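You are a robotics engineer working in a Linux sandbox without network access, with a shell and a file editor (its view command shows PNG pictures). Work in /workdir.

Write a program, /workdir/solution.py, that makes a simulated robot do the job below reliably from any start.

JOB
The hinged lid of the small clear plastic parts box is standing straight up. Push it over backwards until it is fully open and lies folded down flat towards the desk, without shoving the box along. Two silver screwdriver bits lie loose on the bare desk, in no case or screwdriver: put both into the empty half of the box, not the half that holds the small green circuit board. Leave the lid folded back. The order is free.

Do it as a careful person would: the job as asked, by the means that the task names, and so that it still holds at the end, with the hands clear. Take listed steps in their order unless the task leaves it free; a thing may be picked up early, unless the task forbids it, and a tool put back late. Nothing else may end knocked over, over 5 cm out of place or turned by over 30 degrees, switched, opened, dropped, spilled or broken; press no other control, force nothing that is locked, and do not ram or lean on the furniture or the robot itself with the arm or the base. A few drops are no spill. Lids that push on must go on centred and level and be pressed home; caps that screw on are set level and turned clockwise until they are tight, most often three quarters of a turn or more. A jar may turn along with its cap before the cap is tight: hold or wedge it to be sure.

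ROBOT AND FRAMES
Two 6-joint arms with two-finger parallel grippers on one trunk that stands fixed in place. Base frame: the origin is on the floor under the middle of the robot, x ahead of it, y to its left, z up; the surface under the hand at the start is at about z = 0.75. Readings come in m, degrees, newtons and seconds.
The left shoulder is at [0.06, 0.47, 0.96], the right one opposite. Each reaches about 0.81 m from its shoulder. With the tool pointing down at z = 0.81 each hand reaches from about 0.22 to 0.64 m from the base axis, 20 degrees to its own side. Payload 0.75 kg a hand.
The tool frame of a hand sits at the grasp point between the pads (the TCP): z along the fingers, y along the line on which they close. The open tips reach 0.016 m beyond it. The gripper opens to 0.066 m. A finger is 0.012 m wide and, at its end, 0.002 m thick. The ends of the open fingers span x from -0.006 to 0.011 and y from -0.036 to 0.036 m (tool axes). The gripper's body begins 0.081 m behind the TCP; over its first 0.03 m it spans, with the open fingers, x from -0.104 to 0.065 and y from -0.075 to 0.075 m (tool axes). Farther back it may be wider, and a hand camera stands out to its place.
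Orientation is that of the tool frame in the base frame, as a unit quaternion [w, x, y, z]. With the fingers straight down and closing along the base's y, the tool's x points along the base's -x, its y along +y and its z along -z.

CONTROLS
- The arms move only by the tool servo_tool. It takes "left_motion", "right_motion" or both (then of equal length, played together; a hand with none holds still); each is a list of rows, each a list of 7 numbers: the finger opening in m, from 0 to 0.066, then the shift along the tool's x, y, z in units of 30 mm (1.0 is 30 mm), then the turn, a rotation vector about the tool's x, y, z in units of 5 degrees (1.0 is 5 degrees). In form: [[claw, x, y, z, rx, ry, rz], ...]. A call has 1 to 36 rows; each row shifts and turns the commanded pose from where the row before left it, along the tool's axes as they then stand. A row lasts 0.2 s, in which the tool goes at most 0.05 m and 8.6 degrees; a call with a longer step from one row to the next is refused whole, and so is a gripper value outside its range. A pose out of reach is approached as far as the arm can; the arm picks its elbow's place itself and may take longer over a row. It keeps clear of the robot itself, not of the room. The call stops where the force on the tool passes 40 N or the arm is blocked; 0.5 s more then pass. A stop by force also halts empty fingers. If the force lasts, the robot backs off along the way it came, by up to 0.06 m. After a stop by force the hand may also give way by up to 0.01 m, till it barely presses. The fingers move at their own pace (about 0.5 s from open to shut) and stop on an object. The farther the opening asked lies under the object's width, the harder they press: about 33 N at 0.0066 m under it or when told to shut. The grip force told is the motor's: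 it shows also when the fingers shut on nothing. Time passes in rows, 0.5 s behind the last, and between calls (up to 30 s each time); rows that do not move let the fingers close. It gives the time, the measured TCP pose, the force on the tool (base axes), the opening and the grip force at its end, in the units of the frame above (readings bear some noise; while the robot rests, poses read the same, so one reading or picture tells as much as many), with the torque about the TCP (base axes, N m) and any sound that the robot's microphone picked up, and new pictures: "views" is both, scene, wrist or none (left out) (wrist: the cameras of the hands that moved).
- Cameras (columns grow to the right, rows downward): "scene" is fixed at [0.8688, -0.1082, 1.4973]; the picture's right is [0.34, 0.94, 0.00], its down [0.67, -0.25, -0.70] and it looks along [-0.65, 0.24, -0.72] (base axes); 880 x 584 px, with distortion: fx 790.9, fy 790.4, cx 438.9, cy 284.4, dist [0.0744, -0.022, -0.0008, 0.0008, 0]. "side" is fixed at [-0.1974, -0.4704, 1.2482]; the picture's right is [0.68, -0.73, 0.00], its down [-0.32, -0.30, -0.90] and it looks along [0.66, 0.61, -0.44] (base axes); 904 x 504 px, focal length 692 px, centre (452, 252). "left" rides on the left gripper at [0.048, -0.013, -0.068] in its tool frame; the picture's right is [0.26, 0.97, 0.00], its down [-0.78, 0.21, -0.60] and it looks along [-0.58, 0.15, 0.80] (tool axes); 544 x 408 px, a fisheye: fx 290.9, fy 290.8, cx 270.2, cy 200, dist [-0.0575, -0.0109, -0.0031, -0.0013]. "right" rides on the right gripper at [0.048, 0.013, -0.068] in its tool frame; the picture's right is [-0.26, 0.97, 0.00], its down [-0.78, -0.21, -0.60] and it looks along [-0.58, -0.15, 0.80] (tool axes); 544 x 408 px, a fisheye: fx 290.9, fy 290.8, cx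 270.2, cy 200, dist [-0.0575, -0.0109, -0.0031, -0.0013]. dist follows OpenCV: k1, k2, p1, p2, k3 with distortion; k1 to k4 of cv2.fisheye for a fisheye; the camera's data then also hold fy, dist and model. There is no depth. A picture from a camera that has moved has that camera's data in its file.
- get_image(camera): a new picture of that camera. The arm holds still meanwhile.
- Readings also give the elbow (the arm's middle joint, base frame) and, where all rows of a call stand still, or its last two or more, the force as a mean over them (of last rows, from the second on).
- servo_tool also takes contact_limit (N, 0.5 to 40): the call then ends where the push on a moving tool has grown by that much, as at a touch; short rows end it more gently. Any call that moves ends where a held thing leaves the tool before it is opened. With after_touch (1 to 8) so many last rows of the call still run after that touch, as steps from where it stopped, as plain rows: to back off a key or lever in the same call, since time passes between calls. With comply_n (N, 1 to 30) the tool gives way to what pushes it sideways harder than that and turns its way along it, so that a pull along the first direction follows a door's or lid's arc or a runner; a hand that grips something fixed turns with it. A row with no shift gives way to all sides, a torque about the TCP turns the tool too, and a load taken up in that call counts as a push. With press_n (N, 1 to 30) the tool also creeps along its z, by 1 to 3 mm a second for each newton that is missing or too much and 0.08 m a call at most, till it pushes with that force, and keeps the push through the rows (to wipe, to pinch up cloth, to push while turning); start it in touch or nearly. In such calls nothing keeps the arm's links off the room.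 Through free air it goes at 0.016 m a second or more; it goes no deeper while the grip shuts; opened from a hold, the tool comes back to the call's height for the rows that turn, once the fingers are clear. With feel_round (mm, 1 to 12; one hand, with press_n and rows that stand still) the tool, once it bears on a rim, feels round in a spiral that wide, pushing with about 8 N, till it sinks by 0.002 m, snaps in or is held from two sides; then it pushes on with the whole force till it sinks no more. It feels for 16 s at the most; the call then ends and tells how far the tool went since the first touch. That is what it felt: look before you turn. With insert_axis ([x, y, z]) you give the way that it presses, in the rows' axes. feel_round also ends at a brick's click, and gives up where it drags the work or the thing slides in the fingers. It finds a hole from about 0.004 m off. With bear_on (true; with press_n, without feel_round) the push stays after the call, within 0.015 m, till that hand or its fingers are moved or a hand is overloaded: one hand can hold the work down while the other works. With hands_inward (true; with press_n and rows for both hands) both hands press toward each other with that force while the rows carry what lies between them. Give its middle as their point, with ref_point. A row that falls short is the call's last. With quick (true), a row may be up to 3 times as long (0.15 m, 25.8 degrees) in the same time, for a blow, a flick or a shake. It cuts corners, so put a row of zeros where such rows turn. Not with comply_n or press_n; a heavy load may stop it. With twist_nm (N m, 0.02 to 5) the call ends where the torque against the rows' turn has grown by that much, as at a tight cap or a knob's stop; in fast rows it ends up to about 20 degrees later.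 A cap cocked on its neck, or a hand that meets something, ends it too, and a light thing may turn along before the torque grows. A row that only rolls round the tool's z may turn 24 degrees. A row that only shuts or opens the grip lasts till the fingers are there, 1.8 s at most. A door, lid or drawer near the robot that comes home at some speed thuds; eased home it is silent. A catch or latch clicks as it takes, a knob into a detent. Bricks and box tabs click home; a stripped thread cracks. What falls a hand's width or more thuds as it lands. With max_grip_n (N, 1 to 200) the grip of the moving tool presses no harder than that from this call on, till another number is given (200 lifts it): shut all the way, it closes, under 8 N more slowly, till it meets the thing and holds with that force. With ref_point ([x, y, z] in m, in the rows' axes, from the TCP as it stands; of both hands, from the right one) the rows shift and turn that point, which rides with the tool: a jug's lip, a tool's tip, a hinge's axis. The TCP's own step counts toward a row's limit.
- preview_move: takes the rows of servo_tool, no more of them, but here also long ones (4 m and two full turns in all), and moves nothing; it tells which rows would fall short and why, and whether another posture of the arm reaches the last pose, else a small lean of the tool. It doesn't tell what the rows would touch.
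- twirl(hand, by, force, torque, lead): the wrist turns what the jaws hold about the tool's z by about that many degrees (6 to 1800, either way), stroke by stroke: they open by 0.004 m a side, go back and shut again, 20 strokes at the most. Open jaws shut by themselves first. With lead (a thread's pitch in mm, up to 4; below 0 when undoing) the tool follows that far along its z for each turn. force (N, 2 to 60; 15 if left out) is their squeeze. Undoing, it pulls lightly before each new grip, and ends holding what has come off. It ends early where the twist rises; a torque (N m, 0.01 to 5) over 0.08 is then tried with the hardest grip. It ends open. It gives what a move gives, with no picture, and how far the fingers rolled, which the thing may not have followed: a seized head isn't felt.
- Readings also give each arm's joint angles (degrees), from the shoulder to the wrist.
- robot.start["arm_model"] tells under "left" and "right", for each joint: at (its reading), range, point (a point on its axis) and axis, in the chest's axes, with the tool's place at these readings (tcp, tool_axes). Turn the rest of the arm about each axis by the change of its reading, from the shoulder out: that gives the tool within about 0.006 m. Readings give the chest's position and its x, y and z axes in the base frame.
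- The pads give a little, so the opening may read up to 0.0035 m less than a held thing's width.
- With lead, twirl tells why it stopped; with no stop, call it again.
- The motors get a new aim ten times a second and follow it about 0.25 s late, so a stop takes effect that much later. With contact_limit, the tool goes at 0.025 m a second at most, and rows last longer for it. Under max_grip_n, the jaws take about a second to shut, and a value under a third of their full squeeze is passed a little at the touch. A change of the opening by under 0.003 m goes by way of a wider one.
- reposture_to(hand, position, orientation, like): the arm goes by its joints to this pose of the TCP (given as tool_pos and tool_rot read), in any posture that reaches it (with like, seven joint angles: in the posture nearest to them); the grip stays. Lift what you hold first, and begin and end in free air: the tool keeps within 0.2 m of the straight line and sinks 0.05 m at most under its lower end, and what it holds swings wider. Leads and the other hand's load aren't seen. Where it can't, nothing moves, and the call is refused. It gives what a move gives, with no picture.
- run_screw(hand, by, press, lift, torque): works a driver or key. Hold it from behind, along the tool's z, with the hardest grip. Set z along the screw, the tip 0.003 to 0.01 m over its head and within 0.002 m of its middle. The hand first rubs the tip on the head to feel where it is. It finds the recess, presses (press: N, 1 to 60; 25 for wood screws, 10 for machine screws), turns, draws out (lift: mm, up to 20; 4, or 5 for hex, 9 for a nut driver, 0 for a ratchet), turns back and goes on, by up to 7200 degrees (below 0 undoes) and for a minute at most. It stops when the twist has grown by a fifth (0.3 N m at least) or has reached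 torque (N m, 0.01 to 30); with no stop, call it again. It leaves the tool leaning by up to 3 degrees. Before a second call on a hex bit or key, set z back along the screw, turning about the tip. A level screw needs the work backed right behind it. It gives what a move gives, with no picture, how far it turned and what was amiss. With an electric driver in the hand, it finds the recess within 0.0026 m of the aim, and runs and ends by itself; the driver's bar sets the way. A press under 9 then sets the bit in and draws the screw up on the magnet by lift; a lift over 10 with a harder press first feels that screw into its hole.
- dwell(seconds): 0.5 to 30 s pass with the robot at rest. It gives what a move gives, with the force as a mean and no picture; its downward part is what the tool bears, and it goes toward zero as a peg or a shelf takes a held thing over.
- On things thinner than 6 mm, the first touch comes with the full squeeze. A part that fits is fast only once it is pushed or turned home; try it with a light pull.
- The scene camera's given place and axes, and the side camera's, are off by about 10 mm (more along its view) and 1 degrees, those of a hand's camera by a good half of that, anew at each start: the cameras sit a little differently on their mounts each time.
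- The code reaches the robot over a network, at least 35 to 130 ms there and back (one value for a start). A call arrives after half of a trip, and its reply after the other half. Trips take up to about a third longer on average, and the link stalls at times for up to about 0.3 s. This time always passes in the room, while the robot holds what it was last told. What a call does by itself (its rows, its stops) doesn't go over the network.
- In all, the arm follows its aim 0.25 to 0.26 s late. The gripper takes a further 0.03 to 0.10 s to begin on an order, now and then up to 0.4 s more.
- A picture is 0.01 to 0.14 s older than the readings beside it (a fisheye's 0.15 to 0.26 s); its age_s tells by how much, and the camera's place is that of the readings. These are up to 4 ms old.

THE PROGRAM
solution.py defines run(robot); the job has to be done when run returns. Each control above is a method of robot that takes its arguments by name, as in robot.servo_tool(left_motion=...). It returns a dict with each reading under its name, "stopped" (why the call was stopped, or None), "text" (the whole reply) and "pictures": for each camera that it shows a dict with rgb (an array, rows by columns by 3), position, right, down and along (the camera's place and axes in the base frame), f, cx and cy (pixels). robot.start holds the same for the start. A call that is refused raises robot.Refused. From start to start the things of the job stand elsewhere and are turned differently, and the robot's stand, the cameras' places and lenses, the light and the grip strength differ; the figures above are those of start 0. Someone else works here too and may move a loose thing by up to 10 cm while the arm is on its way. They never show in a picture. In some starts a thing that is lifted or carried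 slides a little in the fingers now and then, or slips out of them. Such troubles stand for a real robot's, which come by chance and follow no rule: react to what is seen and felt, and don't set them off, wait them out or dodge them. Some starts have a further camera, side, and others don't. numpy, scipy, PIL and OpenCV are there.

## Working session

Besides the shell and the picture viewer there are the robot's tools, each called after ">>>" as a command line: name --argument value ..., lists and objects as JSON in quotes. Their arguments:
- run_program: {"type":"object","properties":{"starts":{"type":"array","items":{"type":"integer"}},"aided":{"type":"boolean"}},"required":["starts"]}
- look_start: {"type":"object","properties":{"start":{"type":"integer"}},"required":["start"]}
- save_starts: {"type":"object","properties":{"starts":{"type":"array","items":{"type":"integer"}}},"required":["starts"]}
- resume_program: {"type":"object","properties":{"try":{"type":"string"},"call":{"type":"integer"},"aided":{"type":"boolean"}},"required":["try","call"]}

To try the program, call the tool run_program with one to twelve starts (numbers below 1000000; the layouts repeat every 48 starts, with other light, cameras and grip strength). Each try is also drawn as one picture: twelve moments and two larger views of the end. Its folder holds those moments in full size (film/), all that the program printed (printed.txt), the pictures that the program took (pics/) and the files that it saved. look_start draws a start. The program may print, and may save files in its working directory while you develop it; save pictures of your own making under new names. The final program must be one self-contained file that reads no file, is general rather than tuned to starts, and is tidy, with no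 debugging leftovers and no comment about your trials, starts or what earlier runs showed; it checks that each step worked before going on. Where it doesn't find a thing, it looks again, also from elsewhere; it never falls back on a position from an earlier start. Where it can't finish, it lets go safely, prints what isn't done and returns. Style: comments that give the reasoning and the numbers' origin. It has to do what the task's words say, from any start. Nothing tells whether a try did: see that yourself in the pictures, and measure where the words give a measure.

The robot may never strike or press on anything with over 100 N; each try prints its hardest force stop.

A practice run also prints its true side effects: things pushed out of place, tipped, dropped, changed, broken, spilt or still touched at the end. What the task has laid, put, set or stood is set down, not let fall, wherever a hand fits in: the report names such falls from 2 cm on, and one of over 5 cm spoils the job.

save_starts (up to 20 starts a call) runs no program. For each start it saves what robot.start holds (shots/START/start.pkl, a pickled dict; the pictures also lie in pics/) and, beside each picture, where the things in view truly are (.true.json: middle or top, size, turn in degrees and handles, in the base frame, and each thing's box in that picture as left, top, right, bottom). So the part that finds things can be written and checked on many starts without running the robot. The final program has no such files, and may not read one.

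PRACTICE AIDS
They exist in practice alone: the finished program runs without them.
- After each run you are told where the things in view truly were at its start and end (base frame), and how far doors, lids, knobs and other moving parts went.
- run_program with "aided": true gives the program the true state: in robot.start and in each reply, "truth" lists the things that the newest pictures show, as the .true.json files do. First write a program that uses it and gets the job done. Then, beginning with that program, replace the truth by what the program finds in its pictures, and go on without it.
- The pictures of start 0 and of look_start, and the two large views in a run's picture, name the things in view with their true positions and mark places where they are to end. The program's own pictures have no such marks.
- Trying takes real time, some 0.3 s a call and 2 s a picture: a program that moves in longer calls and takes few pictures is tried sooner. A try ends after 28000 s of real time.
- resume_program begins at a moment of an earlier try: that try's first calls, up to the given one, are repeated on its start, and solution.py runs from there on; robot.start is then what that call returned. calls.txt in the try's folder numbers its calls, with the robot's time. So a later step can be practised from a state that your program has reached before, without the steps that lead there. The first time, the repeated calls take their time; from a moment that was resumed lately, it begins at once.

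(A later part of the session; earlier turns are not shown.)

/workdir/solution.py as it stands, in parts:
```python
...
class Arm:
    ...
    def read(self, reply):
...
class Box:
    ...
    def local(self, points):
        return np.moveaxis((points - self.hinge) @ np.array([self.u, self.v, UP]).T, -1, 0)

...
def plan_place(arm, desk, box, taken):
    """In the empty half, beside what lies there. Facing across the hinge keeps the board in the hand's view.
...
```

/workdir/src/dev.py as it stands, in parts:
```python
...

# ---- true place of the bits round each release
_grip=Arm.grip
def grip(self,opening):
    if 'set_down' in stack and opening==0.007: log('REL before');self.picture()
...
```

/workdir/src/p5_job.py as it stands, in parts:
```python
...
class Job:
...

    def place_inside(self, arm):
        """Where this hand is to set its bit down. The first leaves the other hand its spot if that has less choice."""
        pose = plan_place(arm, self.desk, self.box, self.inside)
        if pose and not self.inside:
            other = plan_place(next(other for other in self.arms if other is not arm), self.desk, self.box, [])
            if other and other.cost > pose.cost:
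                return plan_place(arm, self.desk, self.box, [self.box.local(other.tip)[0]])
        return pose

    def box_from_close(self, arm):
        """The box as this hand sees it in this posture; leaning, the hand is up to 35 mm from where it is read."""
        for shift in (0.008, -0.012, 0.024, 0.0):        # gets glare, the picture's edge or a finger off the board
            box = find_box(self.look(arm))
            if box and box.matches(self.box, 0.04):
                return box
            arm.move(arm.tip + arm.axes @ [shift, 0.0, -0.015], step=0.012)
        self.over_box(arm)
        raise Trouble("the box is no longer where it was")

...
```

```bash
cd /workdir && python - <<'E'
p='src/p5_job.py';s=open(p).read()
old=s[s.index('    def place_inside(self, arm):'):s.index('    def box_from_close(self, arm):')]
new='''    def place_inside(self, arm):
        """Where to set the bit down. The first bit spares the other hand's best spot if that hand has less choice."""
        pose = plan_place(arm, self.desk, self.box, self.inside)
        if pose and not self.inside:
            theirs = plan_place(next(other for other in self.arms if other is not arm), self.desk, self.box, [])
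            if theirs and theirs.cost > pose.cost:
                return plan_place(arm, self.desk, self.box, [self.box.local(theirs.tip)[0]])
        return pose

'''
open(p,'w').write(s.replace(old,new))
p='src/dev.py';s=open(p).read();open(p,'w').write(s[:s.index('\n\n# ---- true place of the bits round')])
E
python build.py && cp solution.py tmp/solution_v11.py && rm -rf tmp/src_v11 && cp -r src tmp/src_v11 && diff tmp/solution_v10.py solution.py; awk 'length>120' solution.py | wc -l
python - <<'E'
import random,os,re
used={int(re.search(r'start(\d+)',d)[1]) for d in os.listdir('/workdir/runs')}
random.seed(5);lay=list(range(48));random.shuffle(lay)
S=[l+48*random.randrange(2000,20000) for l in lay]
assert not used&set(S)
for i in range(4): print(S[12*i:12*i+12])
E
```

```text
1207a1208,1216
>     def place_inside(self, arm):
>         """Where to set the bit down. The first bit spares the other hand's best spot if that hand has less choice."""
>         pose = plan_place(arm, self.desk, self.box, self.inside)
>         if pose and not self.inside:
>             theirs = plan_place(next(other for other in self.arms if other is not arm), self.desk, self.box, [])
>             if theirs and theirs.cost > pose.cost:
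>                 return plan_place(arm, self.desk, self.box, [self.box.local(theirs.tip)[0]])
>         return pose
> 
1225c1234
<             pose = plan_place(arm, self.desk, self.box, self.inside)
---
>             pose = self.place_inside(arm)
1236c1245
<         pose = plan_place(arm, self.desk, self.box, self.inside) if self.lid_down() else None
---
>         pose = self.place_inside(arm) if self.lid_down() else None
0
[698747, 565954, 129897, 664120, 748586, 357056, 325195, 510933, 198478, 617989, 569972, 101325]
[627494, 199866, 583513, 654940, 577409, 852163, 592670, 386596, 852866, 839259, 373020, 185621]
[498920, 131965, 658543, 731891, 124416, 959604, 754770, 671958, 687960, 110303, 808254, 169511]
[380551, 405082, 283203, 483039, 822989, 637633, 902097, 654041, 921308, 490630, 823984, 265959]
```

>>> run_program --starts '[698747,565954,129897,664120,748586,357056,325195,510933,198478,617989,569972,101325]' --aided false

```text
start 698747: the program ran to its end; ended at 295 s after 212 calls; force stops 0; side effects: none; picture: runs/038_start698747/film.png
truly, at the start (base frame, m): clear parts box lid middle [0.401, -0.084, 0.811], turned to 94.8 degrees (shut 0.0, open 170.0); 1.8 mm flat bit middle [0.399, -0.177, 0.752], turned -60.0 degrees; clear parts box top [0.431, -0.043, 0.752], turned 108.0 degrees; 1.8 mm cross bit middle [0.606, 0.254, 0.752], turned 174.0 degrees; soldering station middle [0.435, -0.3, 0.796], turned 90.0 degrees; temperature dial middle [0.503, -0.28, 0.775], turned to -0.0 degrees (shut -60.0, open 60.0); soldering station power button middle [0.495, -0.331, 0.783], slid to -0.0 (shut 0.0, open 0.002); spare motor board middle [0.448, -0.102, 0.755], turned -162.0 degrees; clear parts box middle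 [0.44, -0.072, 0.761], turned 108.0 degrees; rear right second propeller blade middle [0.363, 0.214, 0.8], turned to -0.0 degrees (shut 0.0, open 360.0); rear right motor middle [0.362, 0.247, 0.794], turned to 0.0 degrees (shut 0.0, open 360.0); rear right first propeller blade middle [0.389, 0.248, 0.8], turned to 0.0 degrees (shut 0.0, open 360.0); tool roll pocket flap middle [0.427, 0.091, 0.758], turned to -0.0 degrees (shut 150.0, open 0.0); battery door middle [0.391, 0.207, 0.76], turned to -0.0 degrees (shut 75.0, open 0.0); soldering station cord middle [0.453, -0.44, 0.762]; rear right drone arm middle [0.373, 0.269, 0.785], turned to 0.0 degrees (shut 0.0, open 100.0)
truly, at the end (base frame, m): clear parts box lid middle [0.367, -0.096, 0.78], turned to 170.0 degrees (shut 0.0, open 170.0); 1.8 mm flat bit middle [0.414, -0.038, 0.754], turned 110.0 degrees; clear parts box top [0.431, -0.044, 0.752], turned 108.0 degrees; 1.8 mm cross bit middle [0.438, -0.056, 0.754], turned 112.0 degrees; chipped propeller blade middle [0.333, 0.398, 0.8], turned to -0.0 degrees (shut 0.0, open 360.0); rear left first propeller blade middle [0.353, 0.402, 0.799], turned to 0.0 degrees (shut 0.0, open 360.0); rear left motor middle [0.342, 0.427, 0.793], turned to 0.0 degrees (shut 0.0, open 360.0); rear left drone arm middle [0.357, 0.409, 0.784], turned to 0.0 degrees (shut 0.0, open 100.0); front left second propeller blade middle [0.459, 0.409, 0.821], turned to 0.0 degrees (shut 0.0, open 360.0); 6 mm nut driver bit middle [0.35, 0.357, 0.767], turned -89.0 degrees; 5.5 mm nut driver bit middle [0.351, 0.348, 0.767], turned -89.0 degrees; 5 mm nut driver bit middle [0.351, 0.366, 0.767], turned -89.0 degrees; 4.8 mm nut driver bit middle [0.352, 0.375, 0.767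], turned -89.0 degrees; front left first propeller blade middle [0.46, 0.419, 0.819], turned to 0.0 degrees (shut 0.0, open 360.0); screw of the rear right first propeller blade middle [0.362, 0.248, 0.801], turned -90.0 degrees; 4.5 mm nut driver bit middle [0.35, 0.34, 0.767], turned -89.0 degrees
truly, parts that move: clear parts box lid turns from 0 (shut) to 170 (open) degrees: 94.8 at the start, 58.3 to 170 on the way, 170 at the end; temperature dial turns from -60 (shut) to 60 (open) degrees: -0 at the start, -0 to -0 on the way, -0 at the end; soldering station power button slides from 0 (shut) to 2 (open) mm: -0 at the start, -0 to -0 on the way, -0 at the end; rear right second propeller blade turns from 0 (shut) to 360 (open) degrees: -0 at the start, -0 to -0 on the way, -0 at the end; rear right motor turns from 0 (shut) to 360 (open) degrees: 0 at the start, 0 to 0 on the way, 0 at the end; rear right first propeller blade turns from 0 (shut) to 360 (open) degrees: 0 at the start, 0 to 0 on the way, 0 at the end; tool roll pocket flap turns from 150 (shut) to 0 (open) degrees: -0 at the start, -0 to -0 on the way, -0 at the end; battery door turns from 75 (shut) to 0 (open) degrees: -0 at the start, -0 to -0 on the way, -0 at the end
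Done: the lid lies flat and both bits are in the box.

start 565954: the program ran to its end; ended at 213 s after 152 calls; force stops 0; side effects: none; picture: runs/038_start565954/film.png
truly, at the start (base frame, m): clear parts box lid middle [0.437, 0.002, 0.811], turned to 94.8 degrees (shut 0.0, open 170.0); 1.8 mm flat bit middle [0.399, -0.177, 0.752], turned -60.0 degrees; clear parts box top [0.475, -0.032, 0.752], turned 13.0 degrees; 1.8 mm cross bit middle [0.606, 0.254, 0.752], turned 174.0 degrees; rear right second propeller blade middle [0.363, 0.214, 0.8], turned to -0.0 degrees (shut 0.0, open 360.0); rear right first propeller blade middle [0.389, 0.248, 0.8], turned to 0.0 degrees (shut 0.0, open 360.0); rear right motor middle [0.362, 0.247, 0.794], turned to 0.0 degrees (shut 0.0, open 360.0); front right second propeller blade middle [0.496, 0.232, 0.821], turned to -0.0 degrees (shut 0.0, open 360.0); rear right drone arm middle [0.373, 0.269, 0.785], turned to 0.0 degrees (shut 0.0, open 100.0); front right motor middle [0.488, 0.262, 0.815], turned to 0.0 degrees (shut 0.0, open 360.0); battery door middle [0.391, 0.207, 0.76], turned to -0.0 degrees (shut 75.0, open 0.0); front right first propeller blade middle [0.513, 0.27, 0.821], turned to -0.0 degrees (shut 0.0, open 360.0); front right drone arm middle [0.482, 0.276, 0.801], turned to 0.0 degrees (shut 0.0, open 100.0); pry tool middle [0.461, 0.162, 0.771], turned -90.0 degrees; drone top cover middle [0.461, 0.213, 0.766], turned 97.0 degrees; steel case opener middle [0.41, 0.251, 0.754], turned -90.0 degrees
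truly, at the end (base frame, m): clear parts box lid middle [0.429, 0.036, 0.78], turned to 170.0 degrees (shut 0.0, open 170.0); 1.8 mm flat bit middle [0.477, -0.043, 0.754], turned -167.0 degrees; clear parts box top [0.475, -0.032, 0.752], turned 13.0 degrees; 1.8 mm cross bit middle [0.487, -0.032, 0.754], turned 7.0 degrees; chipped propeller blade middle [0.333, 0.398, 0.8], turned to -0.0 degrees (shut 0.0, open 360.0); rear left first propeller blade middle [0.353, 0.402, 0.799], turned to 0.0 degrees (shut 0.0, open 360.0); rear left motor middle [0.342, 0.427, 0.793], turned to 0.0 degrees (shut 0.0, open 360.0); rear left drone arm middle [0.357, 0.409, 0.784], turned to 0.0 degrees (shut 0.0, open 100.0); front left second propeller blade middle [0.459, 0.409, 0.821], turned to 0.0 degrees (shut 0.0, open 360.0); 6 mm nut driver bit middle [0.35, 0.357, 0.767], turned -89.0 degrees; 5.5 mm nut driver bit middle [0.351, 0.348, 0.767], turned -89.0 degrees; 5 mm nut driver bit middle [0.351, 0.366, 0.767], turned -89.0 degrees; 4.8 mm nut driver bit middle [0.352, 0.375, 0.767], turned -89.0 degrees; 4.5 mm nut driver bit middle [0.35, 0.34, 0.767], turned -89.0 degrees; front left first propeller blade middle [0.46, 0.419, 0.819], turned to 0.0 degrees (shut 0.0, open 360.0); 3.5 mm nut driver bit middle [0.35, 0.331, 0.767], turned -89.0 degrees
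truly, parts that move: clear parts box lid turns from 0 (shut) to 170 (open) degrees: 94.8 at the start, 94.8 to 170 on the way, 170 at the end; rear right second propeller blade turns from 0 (shut) to 360 (open) degrees: -0 at the start, -0 to -0 on the way, -0 at the end; rear right first propeller blade turns from 0 (shut) to 360 (open) degrees: 0 at the start, 0 to 0 on the way, 0 at the end; rear right motor turns from 0 (shut) to 360 (open) degrees: 0 at the start, 0 to 0 on the way, 0 at the end; front right second propeller blade turns from 0 (shut) to 360 (open) degrees: -0 at the start, -0 to -0 on the way, -0 at the end; rear right drone arm turns from 0 (shut) to 100 (open) degrees: 0 at the start, 0 to 0 on the way, 0 at the end; front right motor turns from 0 (shut) to 360 (open) degrees: 0 at the start, 0 to 0 on the way, 0 at the end; battery door turns from 75 (shut) to 0 (open) degrees: -0 at the start, -0 to -0 on the way, -0 at the end
Done: the lid lies flat and both bits are in the box.

start 129897: the program ran to its end; ended at 306 s after 215 calls; force stops 0; side effects: none; picture: runs/038_start129897/film.png
truly, at the start (base frame, m): clear parts box lid middle [0.331, -0.079, 0.811], turned to 94.8 degrees (shut 0.0, open 170.0); 1.8 mm flat bit middle [0.299, -0.127, 0.752], turned -60.0 degrees; clear parts box top [0.312, -0.031, 0.752], turned 166.0 degrees; 1.8 mm cross bit middle [0.506, 0.304, 0.752], turned 174.0 degrees; soldering station middle [0.335, -0.25, 0.796], turned 90.0 degrees; tool roll pocket flap middle [0.327, 0.141, 0.758], turned to -0.0 degrees (shut 150.0, open 0.0); pry tool middle [0.361, 0.212, 0.771], turned -90.0 degrees; temperature dial middle [0.403, -0.23, 0.775], turned to -0.0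 degrees (shut -60.0, open 60.0); small bit case middle [0.408, 0.17, 0.757], turned -61.0 degrees; front right second propeller blade middle [0.396, 0.282, 0.821], turned to -0.0 degrees (shut 0.0, open 360.0); 3.2 mm hex bit middle [0.443, 0.154, 0.765], turned -61.0 degrees; rear right second propeller blade middle [0.263, 0.264, 0.8], turned to -0.0 degrees (shut 0.0, open 360.0); 3.7 mm flat bit middle [0.449, 0.164, 0.765], turned -61.0 degrees; 3.9 mm flat bit middle [0.452, 0.159, 0.765], turned -61.0 degrees; 3.2 mm star bit middle [0.445, 0.17, 0.765], turned -61.0 degrees; 3.1 mm star bit middle [0.442, 0.176, 0.765], turned -61.0 degrees
truly, at the end (base frame, m): clear parts box lid middle [0.324, -0.112, 0.78], turned to 170.0 degrees (shut 0.0, open 170.0); 1.8 mm flat bit middle [0.301, -0.041, 0.754], turned -12.0 degrees; clear parts box top [0.313, -0.031, 0.752], turned 166.0 degrees; 1.8 mm cross bit middle [0.319, -0.029, 0.754], turned 167.0 degrees; soldering station plug middle [0.372, -0.46, 0.835], turned 180.0 degrees; front right motor middle [0.388, 0.312, 0.815], turned to 0.0 degrees (shut 0.0, open 360.0); front right first propeller blade middle [0.413, 0.32, 0.821], turned to -0.0 degrees (shut 0.0, open 360.0); front right second propeller blade middle [0.396, 0.282, 0.821], turned to -0.0 degrees (shut 0.0, open 360.0); front left second propeller blade middle [0.359, 0.459, 0.821], turned to 0.0 degrees (shut 0.0, open 360.0); front right drone arm middle [0.382, 0.326, 0.801], turned to 0.0 degrees (shut 0.0, open 100.0); rear right first propeller blade middle [0.289, 0.298, 0.8], turned to 0.0 degrees (shut 0.0, open 360.0); front left first propeller blade middle [0.36, 0.469, 0.819], turned to 0.0 degrees (shut 0.0, open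 360.0); camera drone middle [0.337, 0.394, 0.789], turned -87.0 degrees; rear right motor middle [0.262, 0.297, 0.794], turned to 0.0 degrees (shut 0.0, open 360.0); drone camera middle [0.401, 0.404, 0.791], turned to 0.0 degrees (shut 0.0, open -85.0); rear right drone arm middle [0.273, 0.319, 0.785], turned to 0.0 degrees (shut 0.0, open 100.0)
truly, parts that move: clear parts box lid turns from 0 (shut) to 170 (open) degrees: 94.8 at the start, 61.4 to 170 on the way, 170 at the end; tool roll pocket flap turns from 150 (shut) to 0 (open) degrees: -0 at the start, -0 to -0 on the way, -0 at the end; temperature dial turns from -60 (shut) to 60 (open) degrees: -0 at the start, -0 to -0 on the way, -0 at the end; front right second propeller blade turns from 0 (shut) to 360 (open) degrees: -0 at the start, -0 to -0 on the way, -0 at the end; rear right second propeller blade turns from 0 (shut) to 360 (open) degrees: -0 at the start, -0 to -0 on the way, -0 at the end; rear right first propeller blade turns from 0 (shut) to 360 (open) degrees: 0 at the start, 0 to 0 on the way, 0 at the end; rear right motor turns from 0 (shut) to 360 (open) degrees: 0 at the start, 0 to 0 on the way, 0 at the end; rear right drone arm turns from 0 (shut) to 100 (open) degrees: 0 at the start, 0 to 0 on the way, 0 at the end
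Setback: the box doesn't show in the same place twice.
Done: the lid lies flat and both bits are in the box.

start 664120: the program ran to its end; ended at 309 s after 214 calls; force stops 0; side effects: none; picture: runs/038_start664120/film.png
truly, at the start (base frame, m): clear parts box lid middle [0.319, -0.076, 0.811], turned to 94.8 degrees (shut 0.0, open 170.0); 1.8 mm flat bit middle [0.299, -0.127, 0.752], turned -60.0 degrees; clear parts box top [0.309, -0.026, 0.752], turned 155.0 degrees; 1.8 mm cross bit middle [0.506, 0.304, 0.752], turned 174.0 degrees; soldering station middle [0.335, -0.25, 0.796], turned 90.0 degrees; temperature dial middle [0.403, -0.23, 0.775], turned to -0.0 degrees (shut -60.0, open 60.0); clear parts box middle [0.336, -0.038, 0.761], turned 155.0 degrees; spare motor board middle [0.364, -0.053, 0.755], turned -115.0 degrees; tool roll pocket flap middle [0.327, 0.141, 0.758], turned to -0.0 degrees (shut 150.0, open 0.0); soldering station power button middle [0.395, -0.281, 0.783], slid to -0.0 (shut 0.0, open 0.002); pry tool middle [0.361, 0.212, 0.771], turned -90.0 degrees; front right second propeller blade middle [0.396, 0.282, 0.821], turned to -0.0 degrees (shut 0.0, open 360.0); small bit case middle [0.408, 0.17, 0.757], turned -61.0 degrees; 3.2 mm hex bit middle [0.443, 0.154, 0.765], turned -61.0 degrees; 3.9 mm flat bit middle [0.452, 0.159, 0.765], turned -61.0 degrees; 4 mm cross bit middle [0.455, 0.153, 0.765], turned -61.0 degrees
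truly, at the end (base frame, m): clear parts box lid middle [0.304, -0.107, 0.78], turned to 170.0 degrees (shut 0.0, open 170.0); 1.8 mm flat bit middle [0.293, -0.04, 0.754], turned -23.0 degrees; clear parts box top [0.31, -0.025, 0.752], turned 155.0 degrees; 1.8 mm cross bit middle [0.313, -0.025, 0.754], turned 156.0 degrees; soldering station plug middle [0.372, -0.46, 0.835], turned 180.0 degrees; front right motor middle [0.388, 0.312, 0.815], turned to 0.0 degrees (shut 0.0, open 360.0); front right first propeller blade middle [0.413, 0.32, 0.821], turned to -0.0 degrees (shut 0.0, open 360.0); front right second propeller blade middle [0.396, 0.282, 0.821], turned to -0.0 degrees (shut 0.0, open 360.0); front right drone arm middle [0.382, 0.326, 0.801], turned to 0.0 degrees (shut 0.0, open 100.0); front left second propeller blade middle [0.359, 0.459, 0.821], turned to 0.0 degrees (shut 0.0, open 360.0); rear right first propeller blade middle [0.289, 0.298, 0.8], turned to 0.0 degrees (shut 0.0, open 360.0); front left first propeller blade middle [0.36, 0.469, 0.819], turned to 0.0 degrees (shut 0.0, open 360.0); camera drone middle [0.337, 0.394, 0.789], turned -87.0 degrees; rear right motor middle [0.262, 0.297, 0.794], turned to 0.0 degrees (shut 0.0, open 360.0); rear right drone arm middle [0.273, 0.319, 0.785], turned to 0.0 degrees (shut 0.0, open 100.0); drone camera middle [0.401, 0.404, 0.791], turned to 0.0 degrees (shut 0.0, open -85.0)
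truly, parts that move: clear parts box lid turns from 0 (shut) to 170 (open) degrees: 94.8 at the start, 61 to 170 on the way, 170 at the end; temperature dial turns from -60 (shut) to 60 (open) degrees: -0 at the start, -0 to -0 on the way, -0 at the end; tool roll pocket flap turns from 150 (shut) to 0 (open) degrees: -0 at the start, -0 to -0 on the way, -0 at the end; soldering station power button slides from 0 (shut) to 2 (open) mm: -0 at the start, -0 to -0 on the way, -0 at the end; front right second propeller blade turns from 0 (shut) to 360 (open) degrees: -0 at the start, -0 to -0 on the way, -0 at the end; rear right second propeller blade turns from 0 (shut) to 360 (open) degrees: -0 at the start, -0 to -0 on the way, -0 at the end; rear right motor turns from 0 (shut) to 360 (open) degrees: 0 at the start, 0 to 0 on the way, 0 at the end; rear right first propeller blade turns from 0 (shut) to 360 (open) degrees: 0 at the start, 0 to 0 on the way, 0 at the end
Done: the lid lies flat and both bits are in the box.

start 748586: the program ran to its end; ended at 240 s after 175 calls; force stops 0; side effects: none; picture: runs/038_start748586/film.png
truly, at the start (base frame, m): clear parts box lid middle [0.436, -0.045, 0.811], turned to 94.8 degrees (shut 0.0, open 170.0); 1.8 mm flat bit middle [0.349, -0.177, 0.752], turned -60.0 degrees; clear parts box top [0.453, -0.093, 0.752], turned -16.0 degrees; 1.8 mm cross bit middle [0.556, 0.254, 0.752], turned 174.0 degrees; rear right second propeller blade middle [0.313, 0.214, 0.8], turned to -0.0 degrees (shut 0.0, open 360.0); front right second propeller blade middle [0.446, 0.232, 0.821], turned to -0.0 degrees (shut 0.0, open 360.0); rear right first propeller blade middle [0.339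, 0.248, 0.8], turned to 0.0 degrees (shut 0.0, open 360.0); rear right motor middle [0.312, 0.247, 0.794], turned to 0.0 degrees (shut 0.0, open 360.0); pry tool middle [0.411, 0.162, 0.771], turned -90.0 degrees; front right motor middle [0.438, 0.262, 0.815], turned to 0.0 degrees (shut 0.0, open 360.0); tool roll pocket flap middle [0.377, 0.091, 0.758], turned to -0.0 degrees (shut 150.0, open 0.0); front right first propeller blade middle [0.463, 0.27, 0.821], turned to -0.0 degrees (shut 0.0, open 360.0); battery door middle [0.341, 0.207, 0.76], turned to -0.0 degrees (shut 75.0, open 0.0); rear right drone arm middle [0.323, 0.269, 0.785], turned to 0.0 degrees (shut 0.0, open 100.0); front right drone arm middle [0.432, 0.276, 0.801], turned to 0.0 degrees (shut 0.0, open 100.0); drone top cover middle [0.411, 0.213, 0.766], turned 97.0 degrees
truly, at the end (base frame, m): clear parts box lid middle [0.444, -0.01, 0.78], turned to 170.0 degrees (shut 0.0, open 170.0); 1.8 mm flat bit middle [0.445, -0.092, 0.754], turned -16.0 degrees; clear parts box top [0.452, -0.092, 0.752], turned -16.0 degrees; 1.8 mm cross bit middle [0.466, -0.091, 0.754], turned -21.0 degrees; front left second propeller blade middle [0.409, 0.409, 0.821], turned to 0.0 degrees (shut 0.0, open 360.0); front left first propeller blade middle [0.41, 0.419, 0.819], turned to 0.0 degrees (shut 0.0, open 360.0); rear left first propeller blade middle [0.303, 0.402, 0.799], turned to 0.0 degrees (shut 0.0, open 360.0); chipped propeller blade middle [0.283, 0.398, 0.8], turned to -0.0 degrees (shut 0.0, open 360.0); front left motor middle [0.421, 0.438, 0.814], turned to -0.0 degrees (shut 0.0, open 360.0); camera drone middle [0.387, 0.344, 0.789], turned -87.0 degrees; rear left motor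 middle [0.292, 0.427, 0.793], turned to 0.0 degrees (shut 0.0, open 360.0); rear left drone arm middle [0.307, 0.409, 0.784], turned to 0.0 degrees (shut 0.0, open 100.0); soldering station middle [0.385, -0.3, 0.796], turned 90.0 degrees; front left drone arm middle [0.417, 0.424, 0.8], turned to 0.0 degrees (shut 0.0, open 100.0); 6 mm nut driver bit middle [0.3, 0.357, 0.767], turned -89.0 degrees; screw of the front right first propeller blade middle [0.438, 0.265, 0.822], turned -90.0 degrees
truly, parts that move: clear parts box lid turns from 0 (shut) to 170 (open) degrees: 94.8 at the start, 94.8 to 170 on the way, 170 at the end; rear right second propeller blade turns from 0 (shut) to 360 (open) degrees: -0 at the start, -0 to -0 on the way, -0 at the end; front right second propeller blade turns from 0 (shut) to 360 (open) degrees: -0 at the start, -0 to -0 on the way, -0 at the end; rear right first propeller blade turns from 0 (shut) to 360 (open) degrees: 0 at the start, 0 to 0 on the way, 0 at the end; rear right motor turns from 0 (shut) to 360 (open) degrees: 0 at the start, 0 to 0 on the way, 0 at the end; front right motor turns from 0 (shut) to 360 (open) degrees: 0 at the start, 0 to 0 on the way, 0 at the end; tool roll pocket flap turns from 150 (shut) to 0 (open) degrees: -0 at the start, -0 to -0 on the way, -0 at the end; front right first propeller blade turns from 0 (shut) to 360 (open) degrees: -0 at the start, -0 to -0 on the way, -0 at the end
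Done: the lid lies flat and both bits are in the box.

start 357056: the program ran to its end; ended at 297 s after 204 calls; force stops 0; side effects: none; picture: runs/038_start357056/film.png
truly, at the start (base frame, m): clear parts box lid middle [0.4, -0.097, 0.811], turned to 94.8 degrees (shut 0.0, open 170.0); 1.8 mm flat bit middle [0.349, -0.227, 0.752], turned -60.0 degrees; clear parts box top [0.451, -0.094, 0.752], turned 58.0 degrees; 1.8 mm cross bit middle [0.556, 0.204, 0.752], turned 174.0 degrees; rear right second propeller blade middle [0.313, 0.164, 0.8], turned to -0.0 degrees (shut 0.0, open 360.0); soldering station middle [0.385, -0.35, 0.796], turned 90.0 degrees; front right second propeller blade middle [0.446, 0.182, 0.821], turned to -0.0 degrees (shut 0.0, open 360.0); rear right first propeller blade middle [0.339, 0.198, 0.8], turned to 0.0 degrees (shut 0.0, open 360.0); rear right motor middle [0.312, 0.197, 0.794], turned to 0.0 degrees (shut 0.0, open 360.0); front right motor middle [0.438, 0.212, 0.815], turned to 0.0 degrees (shut 0.0, open 360.0); temperature dial middle [0.453, -0.33, 0.775], turned to -0.0 degrees (shut -60.0, open 60.0); soldering station power button middle [0.445, -0.381, 0.783], slid to -0.0 (shut 0.0, open 0.002); front right first propeller blade middle [0.463, 0.22, 0.821], turned to -0.0 degrees (shut 0.0, open 360.0); pry tool middle [0.411, 0.112, 0.771], turned -90.0 degrees; rear right drone arm middle [0.323, 0.219, 0.785], turned to 0.0 degrees (shut 0.0, open 100.0); front right drone arm middle [0.432, 0.226, 0.801], turned to 0.0 degrees (shut 0.0, open 100.0)
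truly, at the end (base frame, m): clear parts box lid middle [0.37, -0.08, 0.78], turned to 170.0 degrees (shut 0.0, open 170.0); 1.8 mm flat bit middle [0.437, -0.11, 0.754], turned 59.0 degrees; clear parts box top [0.45, -0.095, 0.752], turned 58.0 degrees; 1.8 mm cross bit middle [0.453, -0.081, 0.754], turned -117.0 degrees; front left second propeller blade middle [0.409, 0.36, 0.821], turned to 0.0 degrees (shut 0.0, open 360.0); front left first propeller blade middle [0.41, 0.369, 0.819], turned to 0.0 degrees (shut 0.0, open 360.0); rear left first propeller blade middle [0.302, 0.352, 0.799], turned to 0.0 degrees (shut 0.0, open 360.0); chipped propeller blade middle [0.283, 0.348, 0.8], turned to -0.0 degrees (shut 0.0, open 360.0); front left motor middle [0.421, 0.388, 0.814], turned to -0.0 degrees (shut 0.0, open 360.0); rear left motor middle [0.292, 0.377, 0.793], turned to 0.0 degrees (shut 0.0, open 360.0); soldering station middle [0.385, -0.35, 0.796], turned 90.0 degrees; rear left drone arm middle [0.307, 0.359, 0.784], turned to 0.0 degrees (shut 0.0, open 100.0); front left drone arm middle [0.417, 0.374, 0.8], turned to 0.0 degrees (shut 0.0, open 100.0); camera drone middle [0.387, 0.295, 0.789], turned -87.0 degrees; 4.8 mm nut driver bit middle [0.302, 0.325, 0.767], turned -89.0 degrees; 5 mm nut driver bit middle [0.301, 0.316, 0.767], turned -89.0 degrees
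truly, parts that move: clear parts box lid turns from 0 (shut) to 170 (open) degrees: 94.8 at the start, 94.8 to 170 on the way, 170 at the end; rear right second propeller blade turns from 0 (shut) to 360 (open) degrees: -0 at the start, -0 to -0 on the way, -0 at the end; front right second propeller blade turns from 0 (shut) to 360 (open) degrees: -0 at the start, -0 to -0 on the way, -0 at the end; rear right first propeller blade turns from 0 (shut) to 360 (open) degrees: 0 at the start, 0 to 0 on the way, 0 at the end; rear right motor turns from 0 (shut) to 360 (open) degrees: 0 at the start, 0 to 0 on the way, 0 at the end; front right motor turns from 0 (shut) to 360 (open) degrees: 0 at the start, 0 to 0 on the way, 0 at the end; temperature dial turns from -60 (shut) to 60 (open) degrees: -0 at the start, -0 to -0 on the way, -0 at the end; soldering station power button slides from 0 (shut) to 2 (open) mm: -0 at the start, -0 to -0 on the way, -0 at the end
Setback: the box is not in sight.
Done: the lid lies flat and both bits are in the box.

start 325195: the program ran to its end; ended at 316 s after 220 calls; force stops 0; side effects: none; picture: runs/038_start325195/film.png
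truly, at the start (base frame, m): clear parts box lid middle [0.332, -0.099, 0.811], turned to 95.0 degrees (shut 0.0, open 170.0); 1.8 mm flat bit middle [0.349, -0.177, 0.752], turned -60.0 degrees; clear parts box top [0.315, -0.051, 0.752], turned 164.0 degrees; 1.8 mm cross bit middle [0.556, 0.254, 0.752], turned 174.0 degrees; rear right second propeller blade middle [0.313, 0.214, 0.8], turned to -0.0 degrees (shut 0.0, open 360.0); tool roll pocket flap middle [0.377, 0.091, 0.758], turned to -0.0 degrees (shut 150.0, open 0.0); pry tool middle [0.411, 0.162, 0.771], turned -90.0 degrees; front right second propeller blade middle [0.446, 0.232, 0.821], turned to -0.0 degrees (shut 0.0, open 360.0); rear right first propeller blade middle [0.339, 0.248, 0.8], turned to 0.0 degrees (shut 0.0, open 360.0); rear right motor middle [0.312, 0.247, 0.794], turned to 0.0 degrees (shut 0.0, open 360.0); small bit case middle [0.458, 0.12, 0.757], turned -61.0 degrees; battery door middle [0.341, 0.207, 0.76], turned to -0.0 degrees (shut 75.0, open 0.0); front right motor middle [0.438, 0.262, 0.815], turned to 0.0 degrees (shut 0.0, open 360.0); drone top cover middle [0.411, 0.213, 0.766], turned 97.0 degrees; clear parts box middle [0.344, -0.059, 0.761], turned 164.0 degrees; 3.2 mm hex bit middle [0.493, 0.104, 0.765], turned -61.0 degrees
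truly, at the end (base frame, m): clear parts box lid middle [0.327, -0.135, 0.78], turned to 170.0 degrees (shut 0.0, open 170.0); 1.8 mm flat bit middle [0.309, -0.056, 0.754], turned 165.0 degrees; clear parts box top [0.32, -0.053, 0.752], turned 163.0 degrees; 1.8 mm cross bit middle [0.328, -0.058, 0.754], turned 165.0 degrees; front left second propeller blade middle [0.409, 0.409, 0.821], turned to 0.0 degrees (shut 0.0, open 360.0); front left first propeller blade middle [0.41, 0.419, 0.819], turned to 0.0 degrees (shut 0.0, open 360.0); rear left first propeller blade middle [0.303, 0.402, 0.799], turned to 0.0 degrees (shut 0.0, open 360.0); chipped propeller blade middle [0.283, 0.398, 0.8], turned to -0.0 degrees (shut 0.0, open 360.0); camera drone middle [0.387, 0.344, 0.789], turned -87.0 degrees; soldering station middle [0.385, -0.3, 0.796], turned 90.0 degrees; rear left motor middle [0.292, 0.427, 0.793], turned to 0.0 degrees (shut 0.0, open 360.0); front left motor middle [0.421, 0.438, 0.814], turned to -0.0 degrees (shut 0.0, open 360.0); rear left drone arm middle [0.307, 0.409, 0.784], turned to 0.0 degrees (shut 0.0, open 100.0); front left drone arm middle [0.417, 0.424, 0.8], turned to 0.0 degrees (shut 0.0, open 100.0); rear right first propeller blade middle [0.339, 0.248, 0.8], turned to 0.0 degrees (shut 0.0, open 360.0); 6 mm nut driver bit middle [0.3, 0.357, 0.767], turned -89.0 degrees
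truly, parts that move: clear parts box lid turns from 0 (shut) to 170 (open) degrees: 95 at the start, 64.2 to 170 on the way, 170 at the end; rear right second propeller blade turns from 0 (shut) to 360 (open) degrees: -0 at the start, -0 to -0 on the way, -0 at the end; tool roll pocket flap turns from 150 (shut) to 0 (open) degrees: -0 at the start, -0 to -0 on the way, -0 at the end; front right second propeller blade turns from 0 (shut) to 360 (open) degrees: -0 at the start, -0 to -0 on the way, -0 at the end; rear right first propeller blade turns from 0 (shut) to 360 (open) degrees: 0 at the start, 0 to 0 on the way, 0 at the end; rear right motor turns from 0 (shut) to 360 (open) degrees: 0 at the start, 0 to 0 on the way, 0 at the end; battery door turns from 75 (shut) to 0 (open) degrees: -0 at the start, -0 to -0 on the way, -0 at the end; front right motor turns from 0 (shut) to 360 (open) degrees: 0 at the start, 0 to 0 on the way, 0 at the end
Setback: the bit is no longer where it was.
Done: the lid lies flat and both bits are in the box.

start 510933: the program ran to its end; ended at 209 s after 138 calls; force stops 0; side effects: none; picture: runs/038_start510933/film.png
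truly, at the start (base frame, m): clear parts box lid middle [0.411, -0.022, 0.811], turned to 94.8 degrees (shut 0.0, open 170.0); 1.8 mm flat bit middle [0.349, -0.127, 0.752], turned -60.0 degrees; clear parts box top [0.364, -0.001, 0.752], turned -150.0 degrees; 1.8 mm cross bit middle [0.556, 0.304, 0.752], turned 174.0 degrees; rear right second propeller blade middle [0.313, 0.264, 0.8], turned to -0.0 degrees (shut 0.0, open 360.0); tool roll pocket flap middle [0.377, 0.141, 0.758], turned to -0.0 degrees (shut 150.0, open 0.0); front right second propeller blade middle [0.446, 0.282, 0.821], turned to -0.0 degrees (shut 0.0, open 360.0); pry tool middle [0.411, 0.212, 0.771], turned -90.0 degrees; rear right first propeller blade middle [0.339, 0.298, 0.8], turned to 0.0 degrees (shut 0.0, open 360.0); rear right motor middle [0.312, 0.297, 0.794], turned to 0.0 degrees (shut 0.0, open 360.0); battery door middle [0.341, 0.257, 0.76], turned to -0.0 degrees (shut 75.0, open 0.0); front right motor middle [0.438, 0.312, 0.815], turned to 0.0 degrees (shut 0.0, open 360.0); clear parts box middle [0.39, 0.014, 0.761], turned -150.0 degrees; small bit case middle [0.458, 0.17, 0.757], turned -61.0 degrees; spare motor board middle [0.417, 0.029, 0.755], turned -60.0 degrees; drone top cover middle [0.41, 0.263, 0.766], turned 97.0 degrees
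truly, at the end (base frame, m): clear parts box lid middle [0.428, -0.053, 0.78], turned to 170.0 degrees (shut 0.0, open 170.0); 1.8 mm flat bit middle [0.37, -0.018, 0.754], turned 37.0 degrees; clear parts box top [0.364, -0.002, 0.752], turned -150.0 degrees; 1.8 mm cross bit middle [0.38, -0.015, 0.754], turned 31.0 degrees; rear right first propeller blade middle [0.339, 0.298, 0.8], turned to 0.0 degrees (shut 0.0, open 360.0); soldering station plug middle [0.422, -0.46, 0.835], turned -180.0 degrees; rear right motor middle [0.312, 0.297, 0.794], turned to 0.0 degrees (shut 0.0, open 360.0); front left second propeller blade middle [0.409, 0.46, 0.821], turned to 0.0 degrees (shut 0.0, open 360.0); rear right drone arm middle [0.323, 0.319, 0.785], turned to 0.0 degrees (shut 0.0, open 100.0); front right motor middle [0.438, 0.312, 0.815], turned to 0.0 degrees (shut 0.0, open 360.0); camera drone middle [0.387, 0.395, 0.789], turned -87.0 degrees; rear left first propeller blade middle [0.302, 0.452, 0.799], turned to 0.0 degrees (shut 0.0, open 360.0); chipped propeller blade middle [0.283, 0.448, 0.8], turned to -0.0 degrees (shut 0.0, open 360.0); front left first propeller blade middle [0.41, 0.469, 0.819], turned to 0.0 degrees (shut 0.0, open 360.0); rear right second propeller blade middle [0.313, 0.264, 0.8], turned to -0.0 degrees (shut 0.0, open 360.0); front right drone arm middle [0.432, 0.326, 0.801], turned to 0.0 degrees (shut 0.0, open 100.0)
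truly, parts that move: clear parts box lid turns from 0 (shut) to 170 (open) degrees: 94.8 at the start, 94.8 to 170 on the way, 170 at the end; rear right second propeller blade turns from 0 (shut) to 360 (open) degrees: -0 at the start, -0 to -0 on the way, -0 at the end; tool roll pocket flap turns from 150 (shut) to 0 (open) degrees: -0 at the start, -0 to -0 on the way, -0 at the end; front right second propeller blade turns from 0 (shut) to 360 (open) degrees: -0 at the start, -0 to -0 on the way, -0 at the end; rear right first propeller blade turns from 0 (shut) to 360 (open) degrees: 0 at the start, 0 to 0 on the way, 0 at the end; rear right motor turns from 0 (shut) to 360 (open) degrees: 0 at the start, 0 to 0 on the way, 0 at the end; battery door turns from 75 (shut) to 0 (open) degrees: -0 at the start, -0 to -0 on the way, -0 at the end; front right motor turns from 0 (shut) to 360 (open) degrees: 0 at the start, 0 to 0 on the way, 0 at the end
Done: the lid lies flat and both bits are in the box.

start 198478: the program ran to its end; ended at 204 s after 146 calls; force stops 0; side effects: none; picture: runs/038_start198478/film.png
truly, at the start (base frame, m): clear parts box lid middle [0.398, -0.019, 0.811], turned to 95.3 degrees (shut 0.0, open 170.0); 1.8 mm flat bit middle [0.399, -0.177, 0.752], turned -60.0 degrees; clear parts box top [0.437, -0.053, 0.752], turned 13.0 degrees; 1.8 mm cross bit middle [0.606, 0.254, 0.752], turned 174.0 degrees; spare motor board middle [0.377, -0.064, 0.755], turned 102.0 degrees; clear parts box middle [0.407, -0.06, 0.761], turned 13.0 degrees; rear right second propeller blade middle [0.363, 0.214, 0.8], turned to -0.0 degrees (shut 0.0, open 360.0); soldering station middle [0.435, -0.3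, 0.796], turned 90.0 degrees; rear right motor middle [0.362, 0.247, 0.794], turned to 0.0 degrees (shut 0.0, open 360.0); rear right first propeller blade middle [0.389, 0.248, 0.8], turned to 0.0 degrees (shut 0.0, open 360.0); rear right drone arm middle [0.373, 0.269, 0.785], turned to 0.0 degrees (shut 0.0, open 100.0); temperature dial middle [0.503, -0.28, 0.775], turned to -0.0 degrees (shut -60.0, open 60.0); battery door middle [0.391, 0.207, 0.76], turned to -0.0 degrees (shut 75.0, open 0.0); tool roll pocket flap middle [0.427, 0.091, 0.758], turned to -0.0 degrees (shut 150.0, open 0.0); front right second propeller blade middle [0.496, 0.232, 0.821], turned to -0.0 degrees (shut 0.0, open 360.0); pry tool middle [0.461, 0.162, 0.771], turned -90.0 degrees
truly, at the end (base frame, m): clear parts box lid middle [0.39, 0.015, 0.78], turned to 170.0 degrees (shut 0.0, open 170.0); 1.8 mm flat bit middle [0.432, -0.057, 0.754], turned 14.0 degrees; clear parts box top [0.437, -0.052, 0.752], turned 13.0 degrees; 1.8 mm cross bit middle [0.456, -0.061, 0.754], turned 11.0 degrees; chipped propeller blade middle [0.333, 0.398, 0.8], turned to -0.0 degrees (shut 0.0, open 360.0); rear left first propeller blade middle [0.352, 0.402, 0.799], turned to 0.0 degrees (shut 0.0, open 360.0); rear left motor middle [0.342, 0.427, 0.793], turned to 0.0 degrees (shut 0.0, open 360.0); rear left drone arm middle [0.357, 0.409, 0.784], turned to 0.0 degrees (shut 0.0, open 100.0); front left second propeller blade middle [0.459, 0.41, 0.821], turned to 0.0 degrees (shut 0.0, open 360.0); 6 mm nut driver bit middle [0.35, 0.357, 0.767], turned -89.0 degrees; soldering station middle [0.435, -0.3, 0.796], turned 90.0 degrees; 5.5 mm nut driver bit middle [0.351, 0.348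, 0.767], turned -89.0 degrees; 5 mm nut driver bit middle [0.351, 0.366, 0.767], turned -89.0 degrees; 4.8 mm nut driver bit middle [0.352, 0.375, 0.767], turned -89.0 degrees; front left first propeller blade middle [0.46, 0.419, 0.819], turned to 0.0 degrees (shut 0.0, open 360.0); 4.5 mm nut driver bit middle [0.35, 0.34, 0.767], turned -89.0 degrees
truly, parts that move: clear parts box lid turns from 0 (shut) to 170 (open) degrees: 95.3 at the start, 95.3 to 170 on the way, 170 at the end; rear right second propeller blade turns from 0 (shut) to 360 (open) degrees: -0 at the start, -0 to -0 on the way, -0 at the end; rear right motor turns from 0 (shut) to 360 (open) degrees: 0 at the start, 0 to 0 on the way, 0 at the end; rear right first propeller blade turns from 0 (shut) to 360 (open) degrees: 0 at the start, 0 to 0 on the way, 0 at the end; rear right drone arm turns from 0 (shut) to 100 (open) degrees: 0 at the start, 0 to 0 on the way, 0 at the end; temperature dial turns from -60 (shut) to 60 (open) degrees: -0 at the start, -0 to -0 on the way, -0 at the end; battery door turns from 75 (shut) to 0 (open) degrees: -0 at the start, -0 to -0 on the way, -0 at the end; tool roll pocket flap turns from 150 (shut) to 0 (open) degrees: -0 at the start, -0 to -0 on the way, -0 at the end
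Done: the lid lies flat and both bits are in the box.

start 617989: the program ran to its end; ended at 320 s after 217 calls; force stops 0; side effects: none; picture: runs/038_start617989/film.png
truly, at the start (base frame, m): clear parts box lid middle [0.374, -0.194, 0.811], turned to 94.8 degrees (shut 0.0, open 170.0); 1.8 mm flat bit middle [0.299, -0.227, 0.752], turned -60.0 degrees; clear parts box top [0.347, -0.151, 0.752], turned 176.0 degrees; 1.8 mm cross bit middle [0.506, 0.204, 0.752], turned 174.0 degrees; soldering station middle [0.335, -0.35, 0.796], turned 90.0 degrees; soldering station plug middle [0.372, -0.56, 0.835], turned 180.0 degrees; soldering station power button middle [0.394, -0.381, 0.783], slid to -0.0 (shut 0.0, open 0.002); fume fan plug middle [0.468, -0.56, 0.835], turned 180.0 degrees; rear right second propeller blade middle [0.263, 0.164, 0.8], turned to -0.0 degrees (shut 0.0, open 360.0); temperature dial middle [0.403, -0.33, 0.775], turned to -0.0 degrees (shut -60.0, open 60.0); tool roll pocket flap middle [0.327, 0.041, 0.758], turned to -0.0 degrees (shut 150.0, open 0.0); front right second propeller blade middle [0.396, 0.182, 0.821], turned to -0.0 degrees (shut 0.0, open 360.0); rear right first propeller blade middle [0.289, 0.198, 0.8], turned to 0.0 degrees (shut 0.0, open 360.0); pry tool middle [0.361, 0.112, 0.771], turned -90.0 degrees; rear right motor middle [0.262, 0.197, 0.794], turned to 0.0 degrees (shut 0.0, open 360.0); soldering station cord middle [0.353, -0.49, 0.762]
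truly, at the end (base frame, m): clear parts box lid middle [0.372, -0.223, 0.78], turned to 170.0 degrees (shut 0.0, open 170.0); 1.8 mm flat bit middle [0.346, -0.151, 0.754], turned 6.0 degrees; clear parts box top [0.338, -0.148, 0.752], turned -177.0 degrees; 1.8 mm cross bit middle [0.332, -0.147, 0.754], turned 7.0 degrees; front left second propeller blade middle [0.359, 0.359, 0.821], turned to 0.0 degrees (shut 0.0, open 360.0); front left first propeller blade middle [0.36, 0.369, 0.819], turned to 0.0 degrees (shut 0.0, open 360.0); front left motor middle [0.371, 0.388, 0.814], turned to -0.0 degrees (shut 0.0, open 360.0); front left drone arm middle [0.367, 0.374, 0.8], turned to 0.0 degrees (shut 0.0, open 100.0); soldering station middle [0.335, -0.35, 0.796], turned 90.0 degrees; rear left first propeller blade middle [0.253, 0.352, 0.799], turned to 0.0 degrees (shut 0.0, open 360.0); chipped propeller blade middle [0.233, 0.348, 0.8], turned to -0.0 degrees (shut 0.0, open 360.0); camera drone middle [0.337, 0.294, 0.789], turned -87.0 degrees; rear left drone arm middle [0.257, 0.359, 0.784], turned to 0.0 degrees (shut 0.0, open 100.0); drone camera middle [0.401, 0.304, 0.791], turned to 0.0 degrees (shut 0.0, open -85.0); soldering station power button middle [0.394, -0.381, 0.783], slid to -0.0 (shut 0.0, open 0.002); screw of the front right first propeller blade middle [0.388, 0.215, 0.822], turned -90.0 degrees
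truly, parts that move: clear parts box lid turns from 0 (shut) to 170 (open) degrees: 94.8 at the start, 86.8 to 170 on the way, 170 at the end; soldering station power button slides from 0 (shut) to 2 (open) mm: -0 at the start, -0 to -0 on the way, -0 at the end; rear right second propeller blade turns from 0 (shut) to 360 (open) degrees: -0 at the start, -0 to -0 on the way, -0 at the end; temperature dial turns from -60 (shut) to 60 (open) degrees: -0 at the start, -0 to -0 on the way, -0 at the end; tool roll pocket flap turns from 150 (shut) to 0 (open) degrees: -0 at the start, -0 to -0 on the way, -0 at the end; front right second propeller blade turns from 0 (shut) to 360 (open) degrees: -0 at the start, -0 to -0 on the way, -0 at the end; rear right first propeller blade turns from 0 (shut) to 360 (open) degrees: 0 at the start, 0 to 0 on the way, 0 at the end; rear right motor turns from 0 (shut) to 360 (open) degrees: 0 at the start, 0 to 0 on the way, 0 at the end
Done: the lid lies flat and both bits are in the box.

start 569972: the program ran to its end; ended at 192 s after 138 calls; force stops 0; side effects: none; picture: runs/038_start569972/film.png
truly, at the start (base frame, m): clear parts box lid middle [0.432, -0.091, 0.811], turned to 94.8 degrees (shut 0.0, open 170.0); 1.8 mm flat bit middle [0.349, -0.177, 0.752], turned -60.0 degrees; clear parts box top [0.381, -0.088, 0.752], turned -130.0 degrees; 1.8 mm cross bit middle [0.556, 0.254, 0.752], turned 174.0 degrees; rear right second propeller blade middle [0.313, 0.214, 0.8], turned to -0.0 degrees (shut 0.0, open 360.0); tool roll pocket flap middle [0.377, 0.091, 0.758], turned to -0.0 degrees (shut 150.0, open 0.0); front right second propeller blade middle [0.446, 0.232,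 0.821], turned to -0.0 degrees (shut 0.0, open 360.0); pry tool middle [0.411, 0.162, 0.771], turned -90.0 degrees; rear right first propeller blade middle [0.339, 0.248, 0.8], turned to 0.0 degrees (shut 0.0, open 360.0); rear right motor middle [0.312, 0.247, 0.794], turned to 0.0 degrees (shut 0.0, open 360.0); small bit case middle [0.458, 0.12, 0.757], turned -61.0 degrees; front right motor middle [0.438, 0.262, 0.815], turned to 0.0 degrees (shut 0.0, open 360.0); battery door middle [0.341, 0.207, 0.76], turned to -0.0 degrees (shut 75.0, open 0.0); drone top cover middle [0.411, 0.213, 0.766], turned 97.0 degrees; 3.2 mm hex bit middle [0.493, 0.104, 0.765], turned -61.0 degrees; front right first propeller blade middle [0.463, 0.27, 0.821], turned to -0.0 degrees (shut 0.0, open 360.0)
truly, at the end (base frame, m): clear parts box lid middle [0.46, -0.112, 0.78], turned to 170.0 degrees (shut 0.0, open 170.0); 1.8 mm flat bit middle [0.378, -0.071, 0.754], turned 50.0 degrees; clear parts box top [0.383, -0.086, 0.752], turned -131.0 degrees; 1.8 mm cross bit middle [0.384, -0.107, 0.754], turned -133.0 degrees; front left second propeller blade middle [0.409, 0.409, 0.821], turned to 0.0 degrees (shut 0.0, open 360.0); front left first propeller blade middle [0.41, 0.419, 0.819], turned to 0.0 degrees (shut 0.0, open 360.0); rear left first propeller blade middle [0.303, 0.402, 0.799], turned to 0.0 degrees (shut 0.0, open 360.0); chipped propeller blade middle [0.283, 0.398, 0.8], turned to -0.0 degrees (shut 0.0, open 360.0); camera drone middle [0.387, 0.344, 0.789], turned -87.0 degrees; soldering station middle [0.385, -0.3, 0.796], turned 90.0 degrees; rear left motor middle [0.292, 0.427, 0.793], turned to 0.0 degrees (shut 0.0, open 360.0); front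 left motor middle [0.421, 0.438, 0.814], turned to -0.0 degrees (shut 0.0, open 360.0); rear left drone arm middle [0.307, 0.409, 0.784], turned to 0.0 degrees (shut 0.0, open 100.0); front left drone arm middle [0.417, 0.424, 0.8], turned to 0.0 degrees (shut 0.0, open 100.0); rear right first propeller blade middle [0.339, 0.248, 0.8], turned to 0.0 degrees (shut 0.0, open 360.0); 6 mm nut driver bit middle [0.3, 0.357, 0.767], turned -89.0 degrees
truly, parts that move: clear parts box lid turns from 0 (shut) to 170 (open) degrees: 94.8 at the start, 94.8 to 170 on the way, 170 at the end; rear right second propeller blade turns from 0 (shut) to 360 (open) degrees: -0 at the start, -0 to -0 on the way, -0 at the end; tool roll pocket flap turns from 150 (shut) to 0 (open) degrees: -0 at the start, -0 to -0 on the way, -0 at the end; front right second propeller blade turns from 0 (shut) to 360 (open) degrees: -0 at the start, -0 to -0 on the way, -0 at the end; rear right first propeller blade turns from 0 (shut) to 360 (open) degrees: 0 at the start, 0 to 0 on the way, 0 at the end; rear right motor turns from 0 (shut) to 360 (open) degrees: 0 at the start, 0 to 0 on the way, 0 at the end; front right motor turns from 0 (shut) to 360 (open) degrees: 0 at the start, 0 to 0 on the way, 0 at the end; battery door turns from 75 (shut) to 0 (open) degrees: -0 at the start, -0 to -0 on the way, -0 at the end
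Done: the lid lies flat and both bits are in the box.

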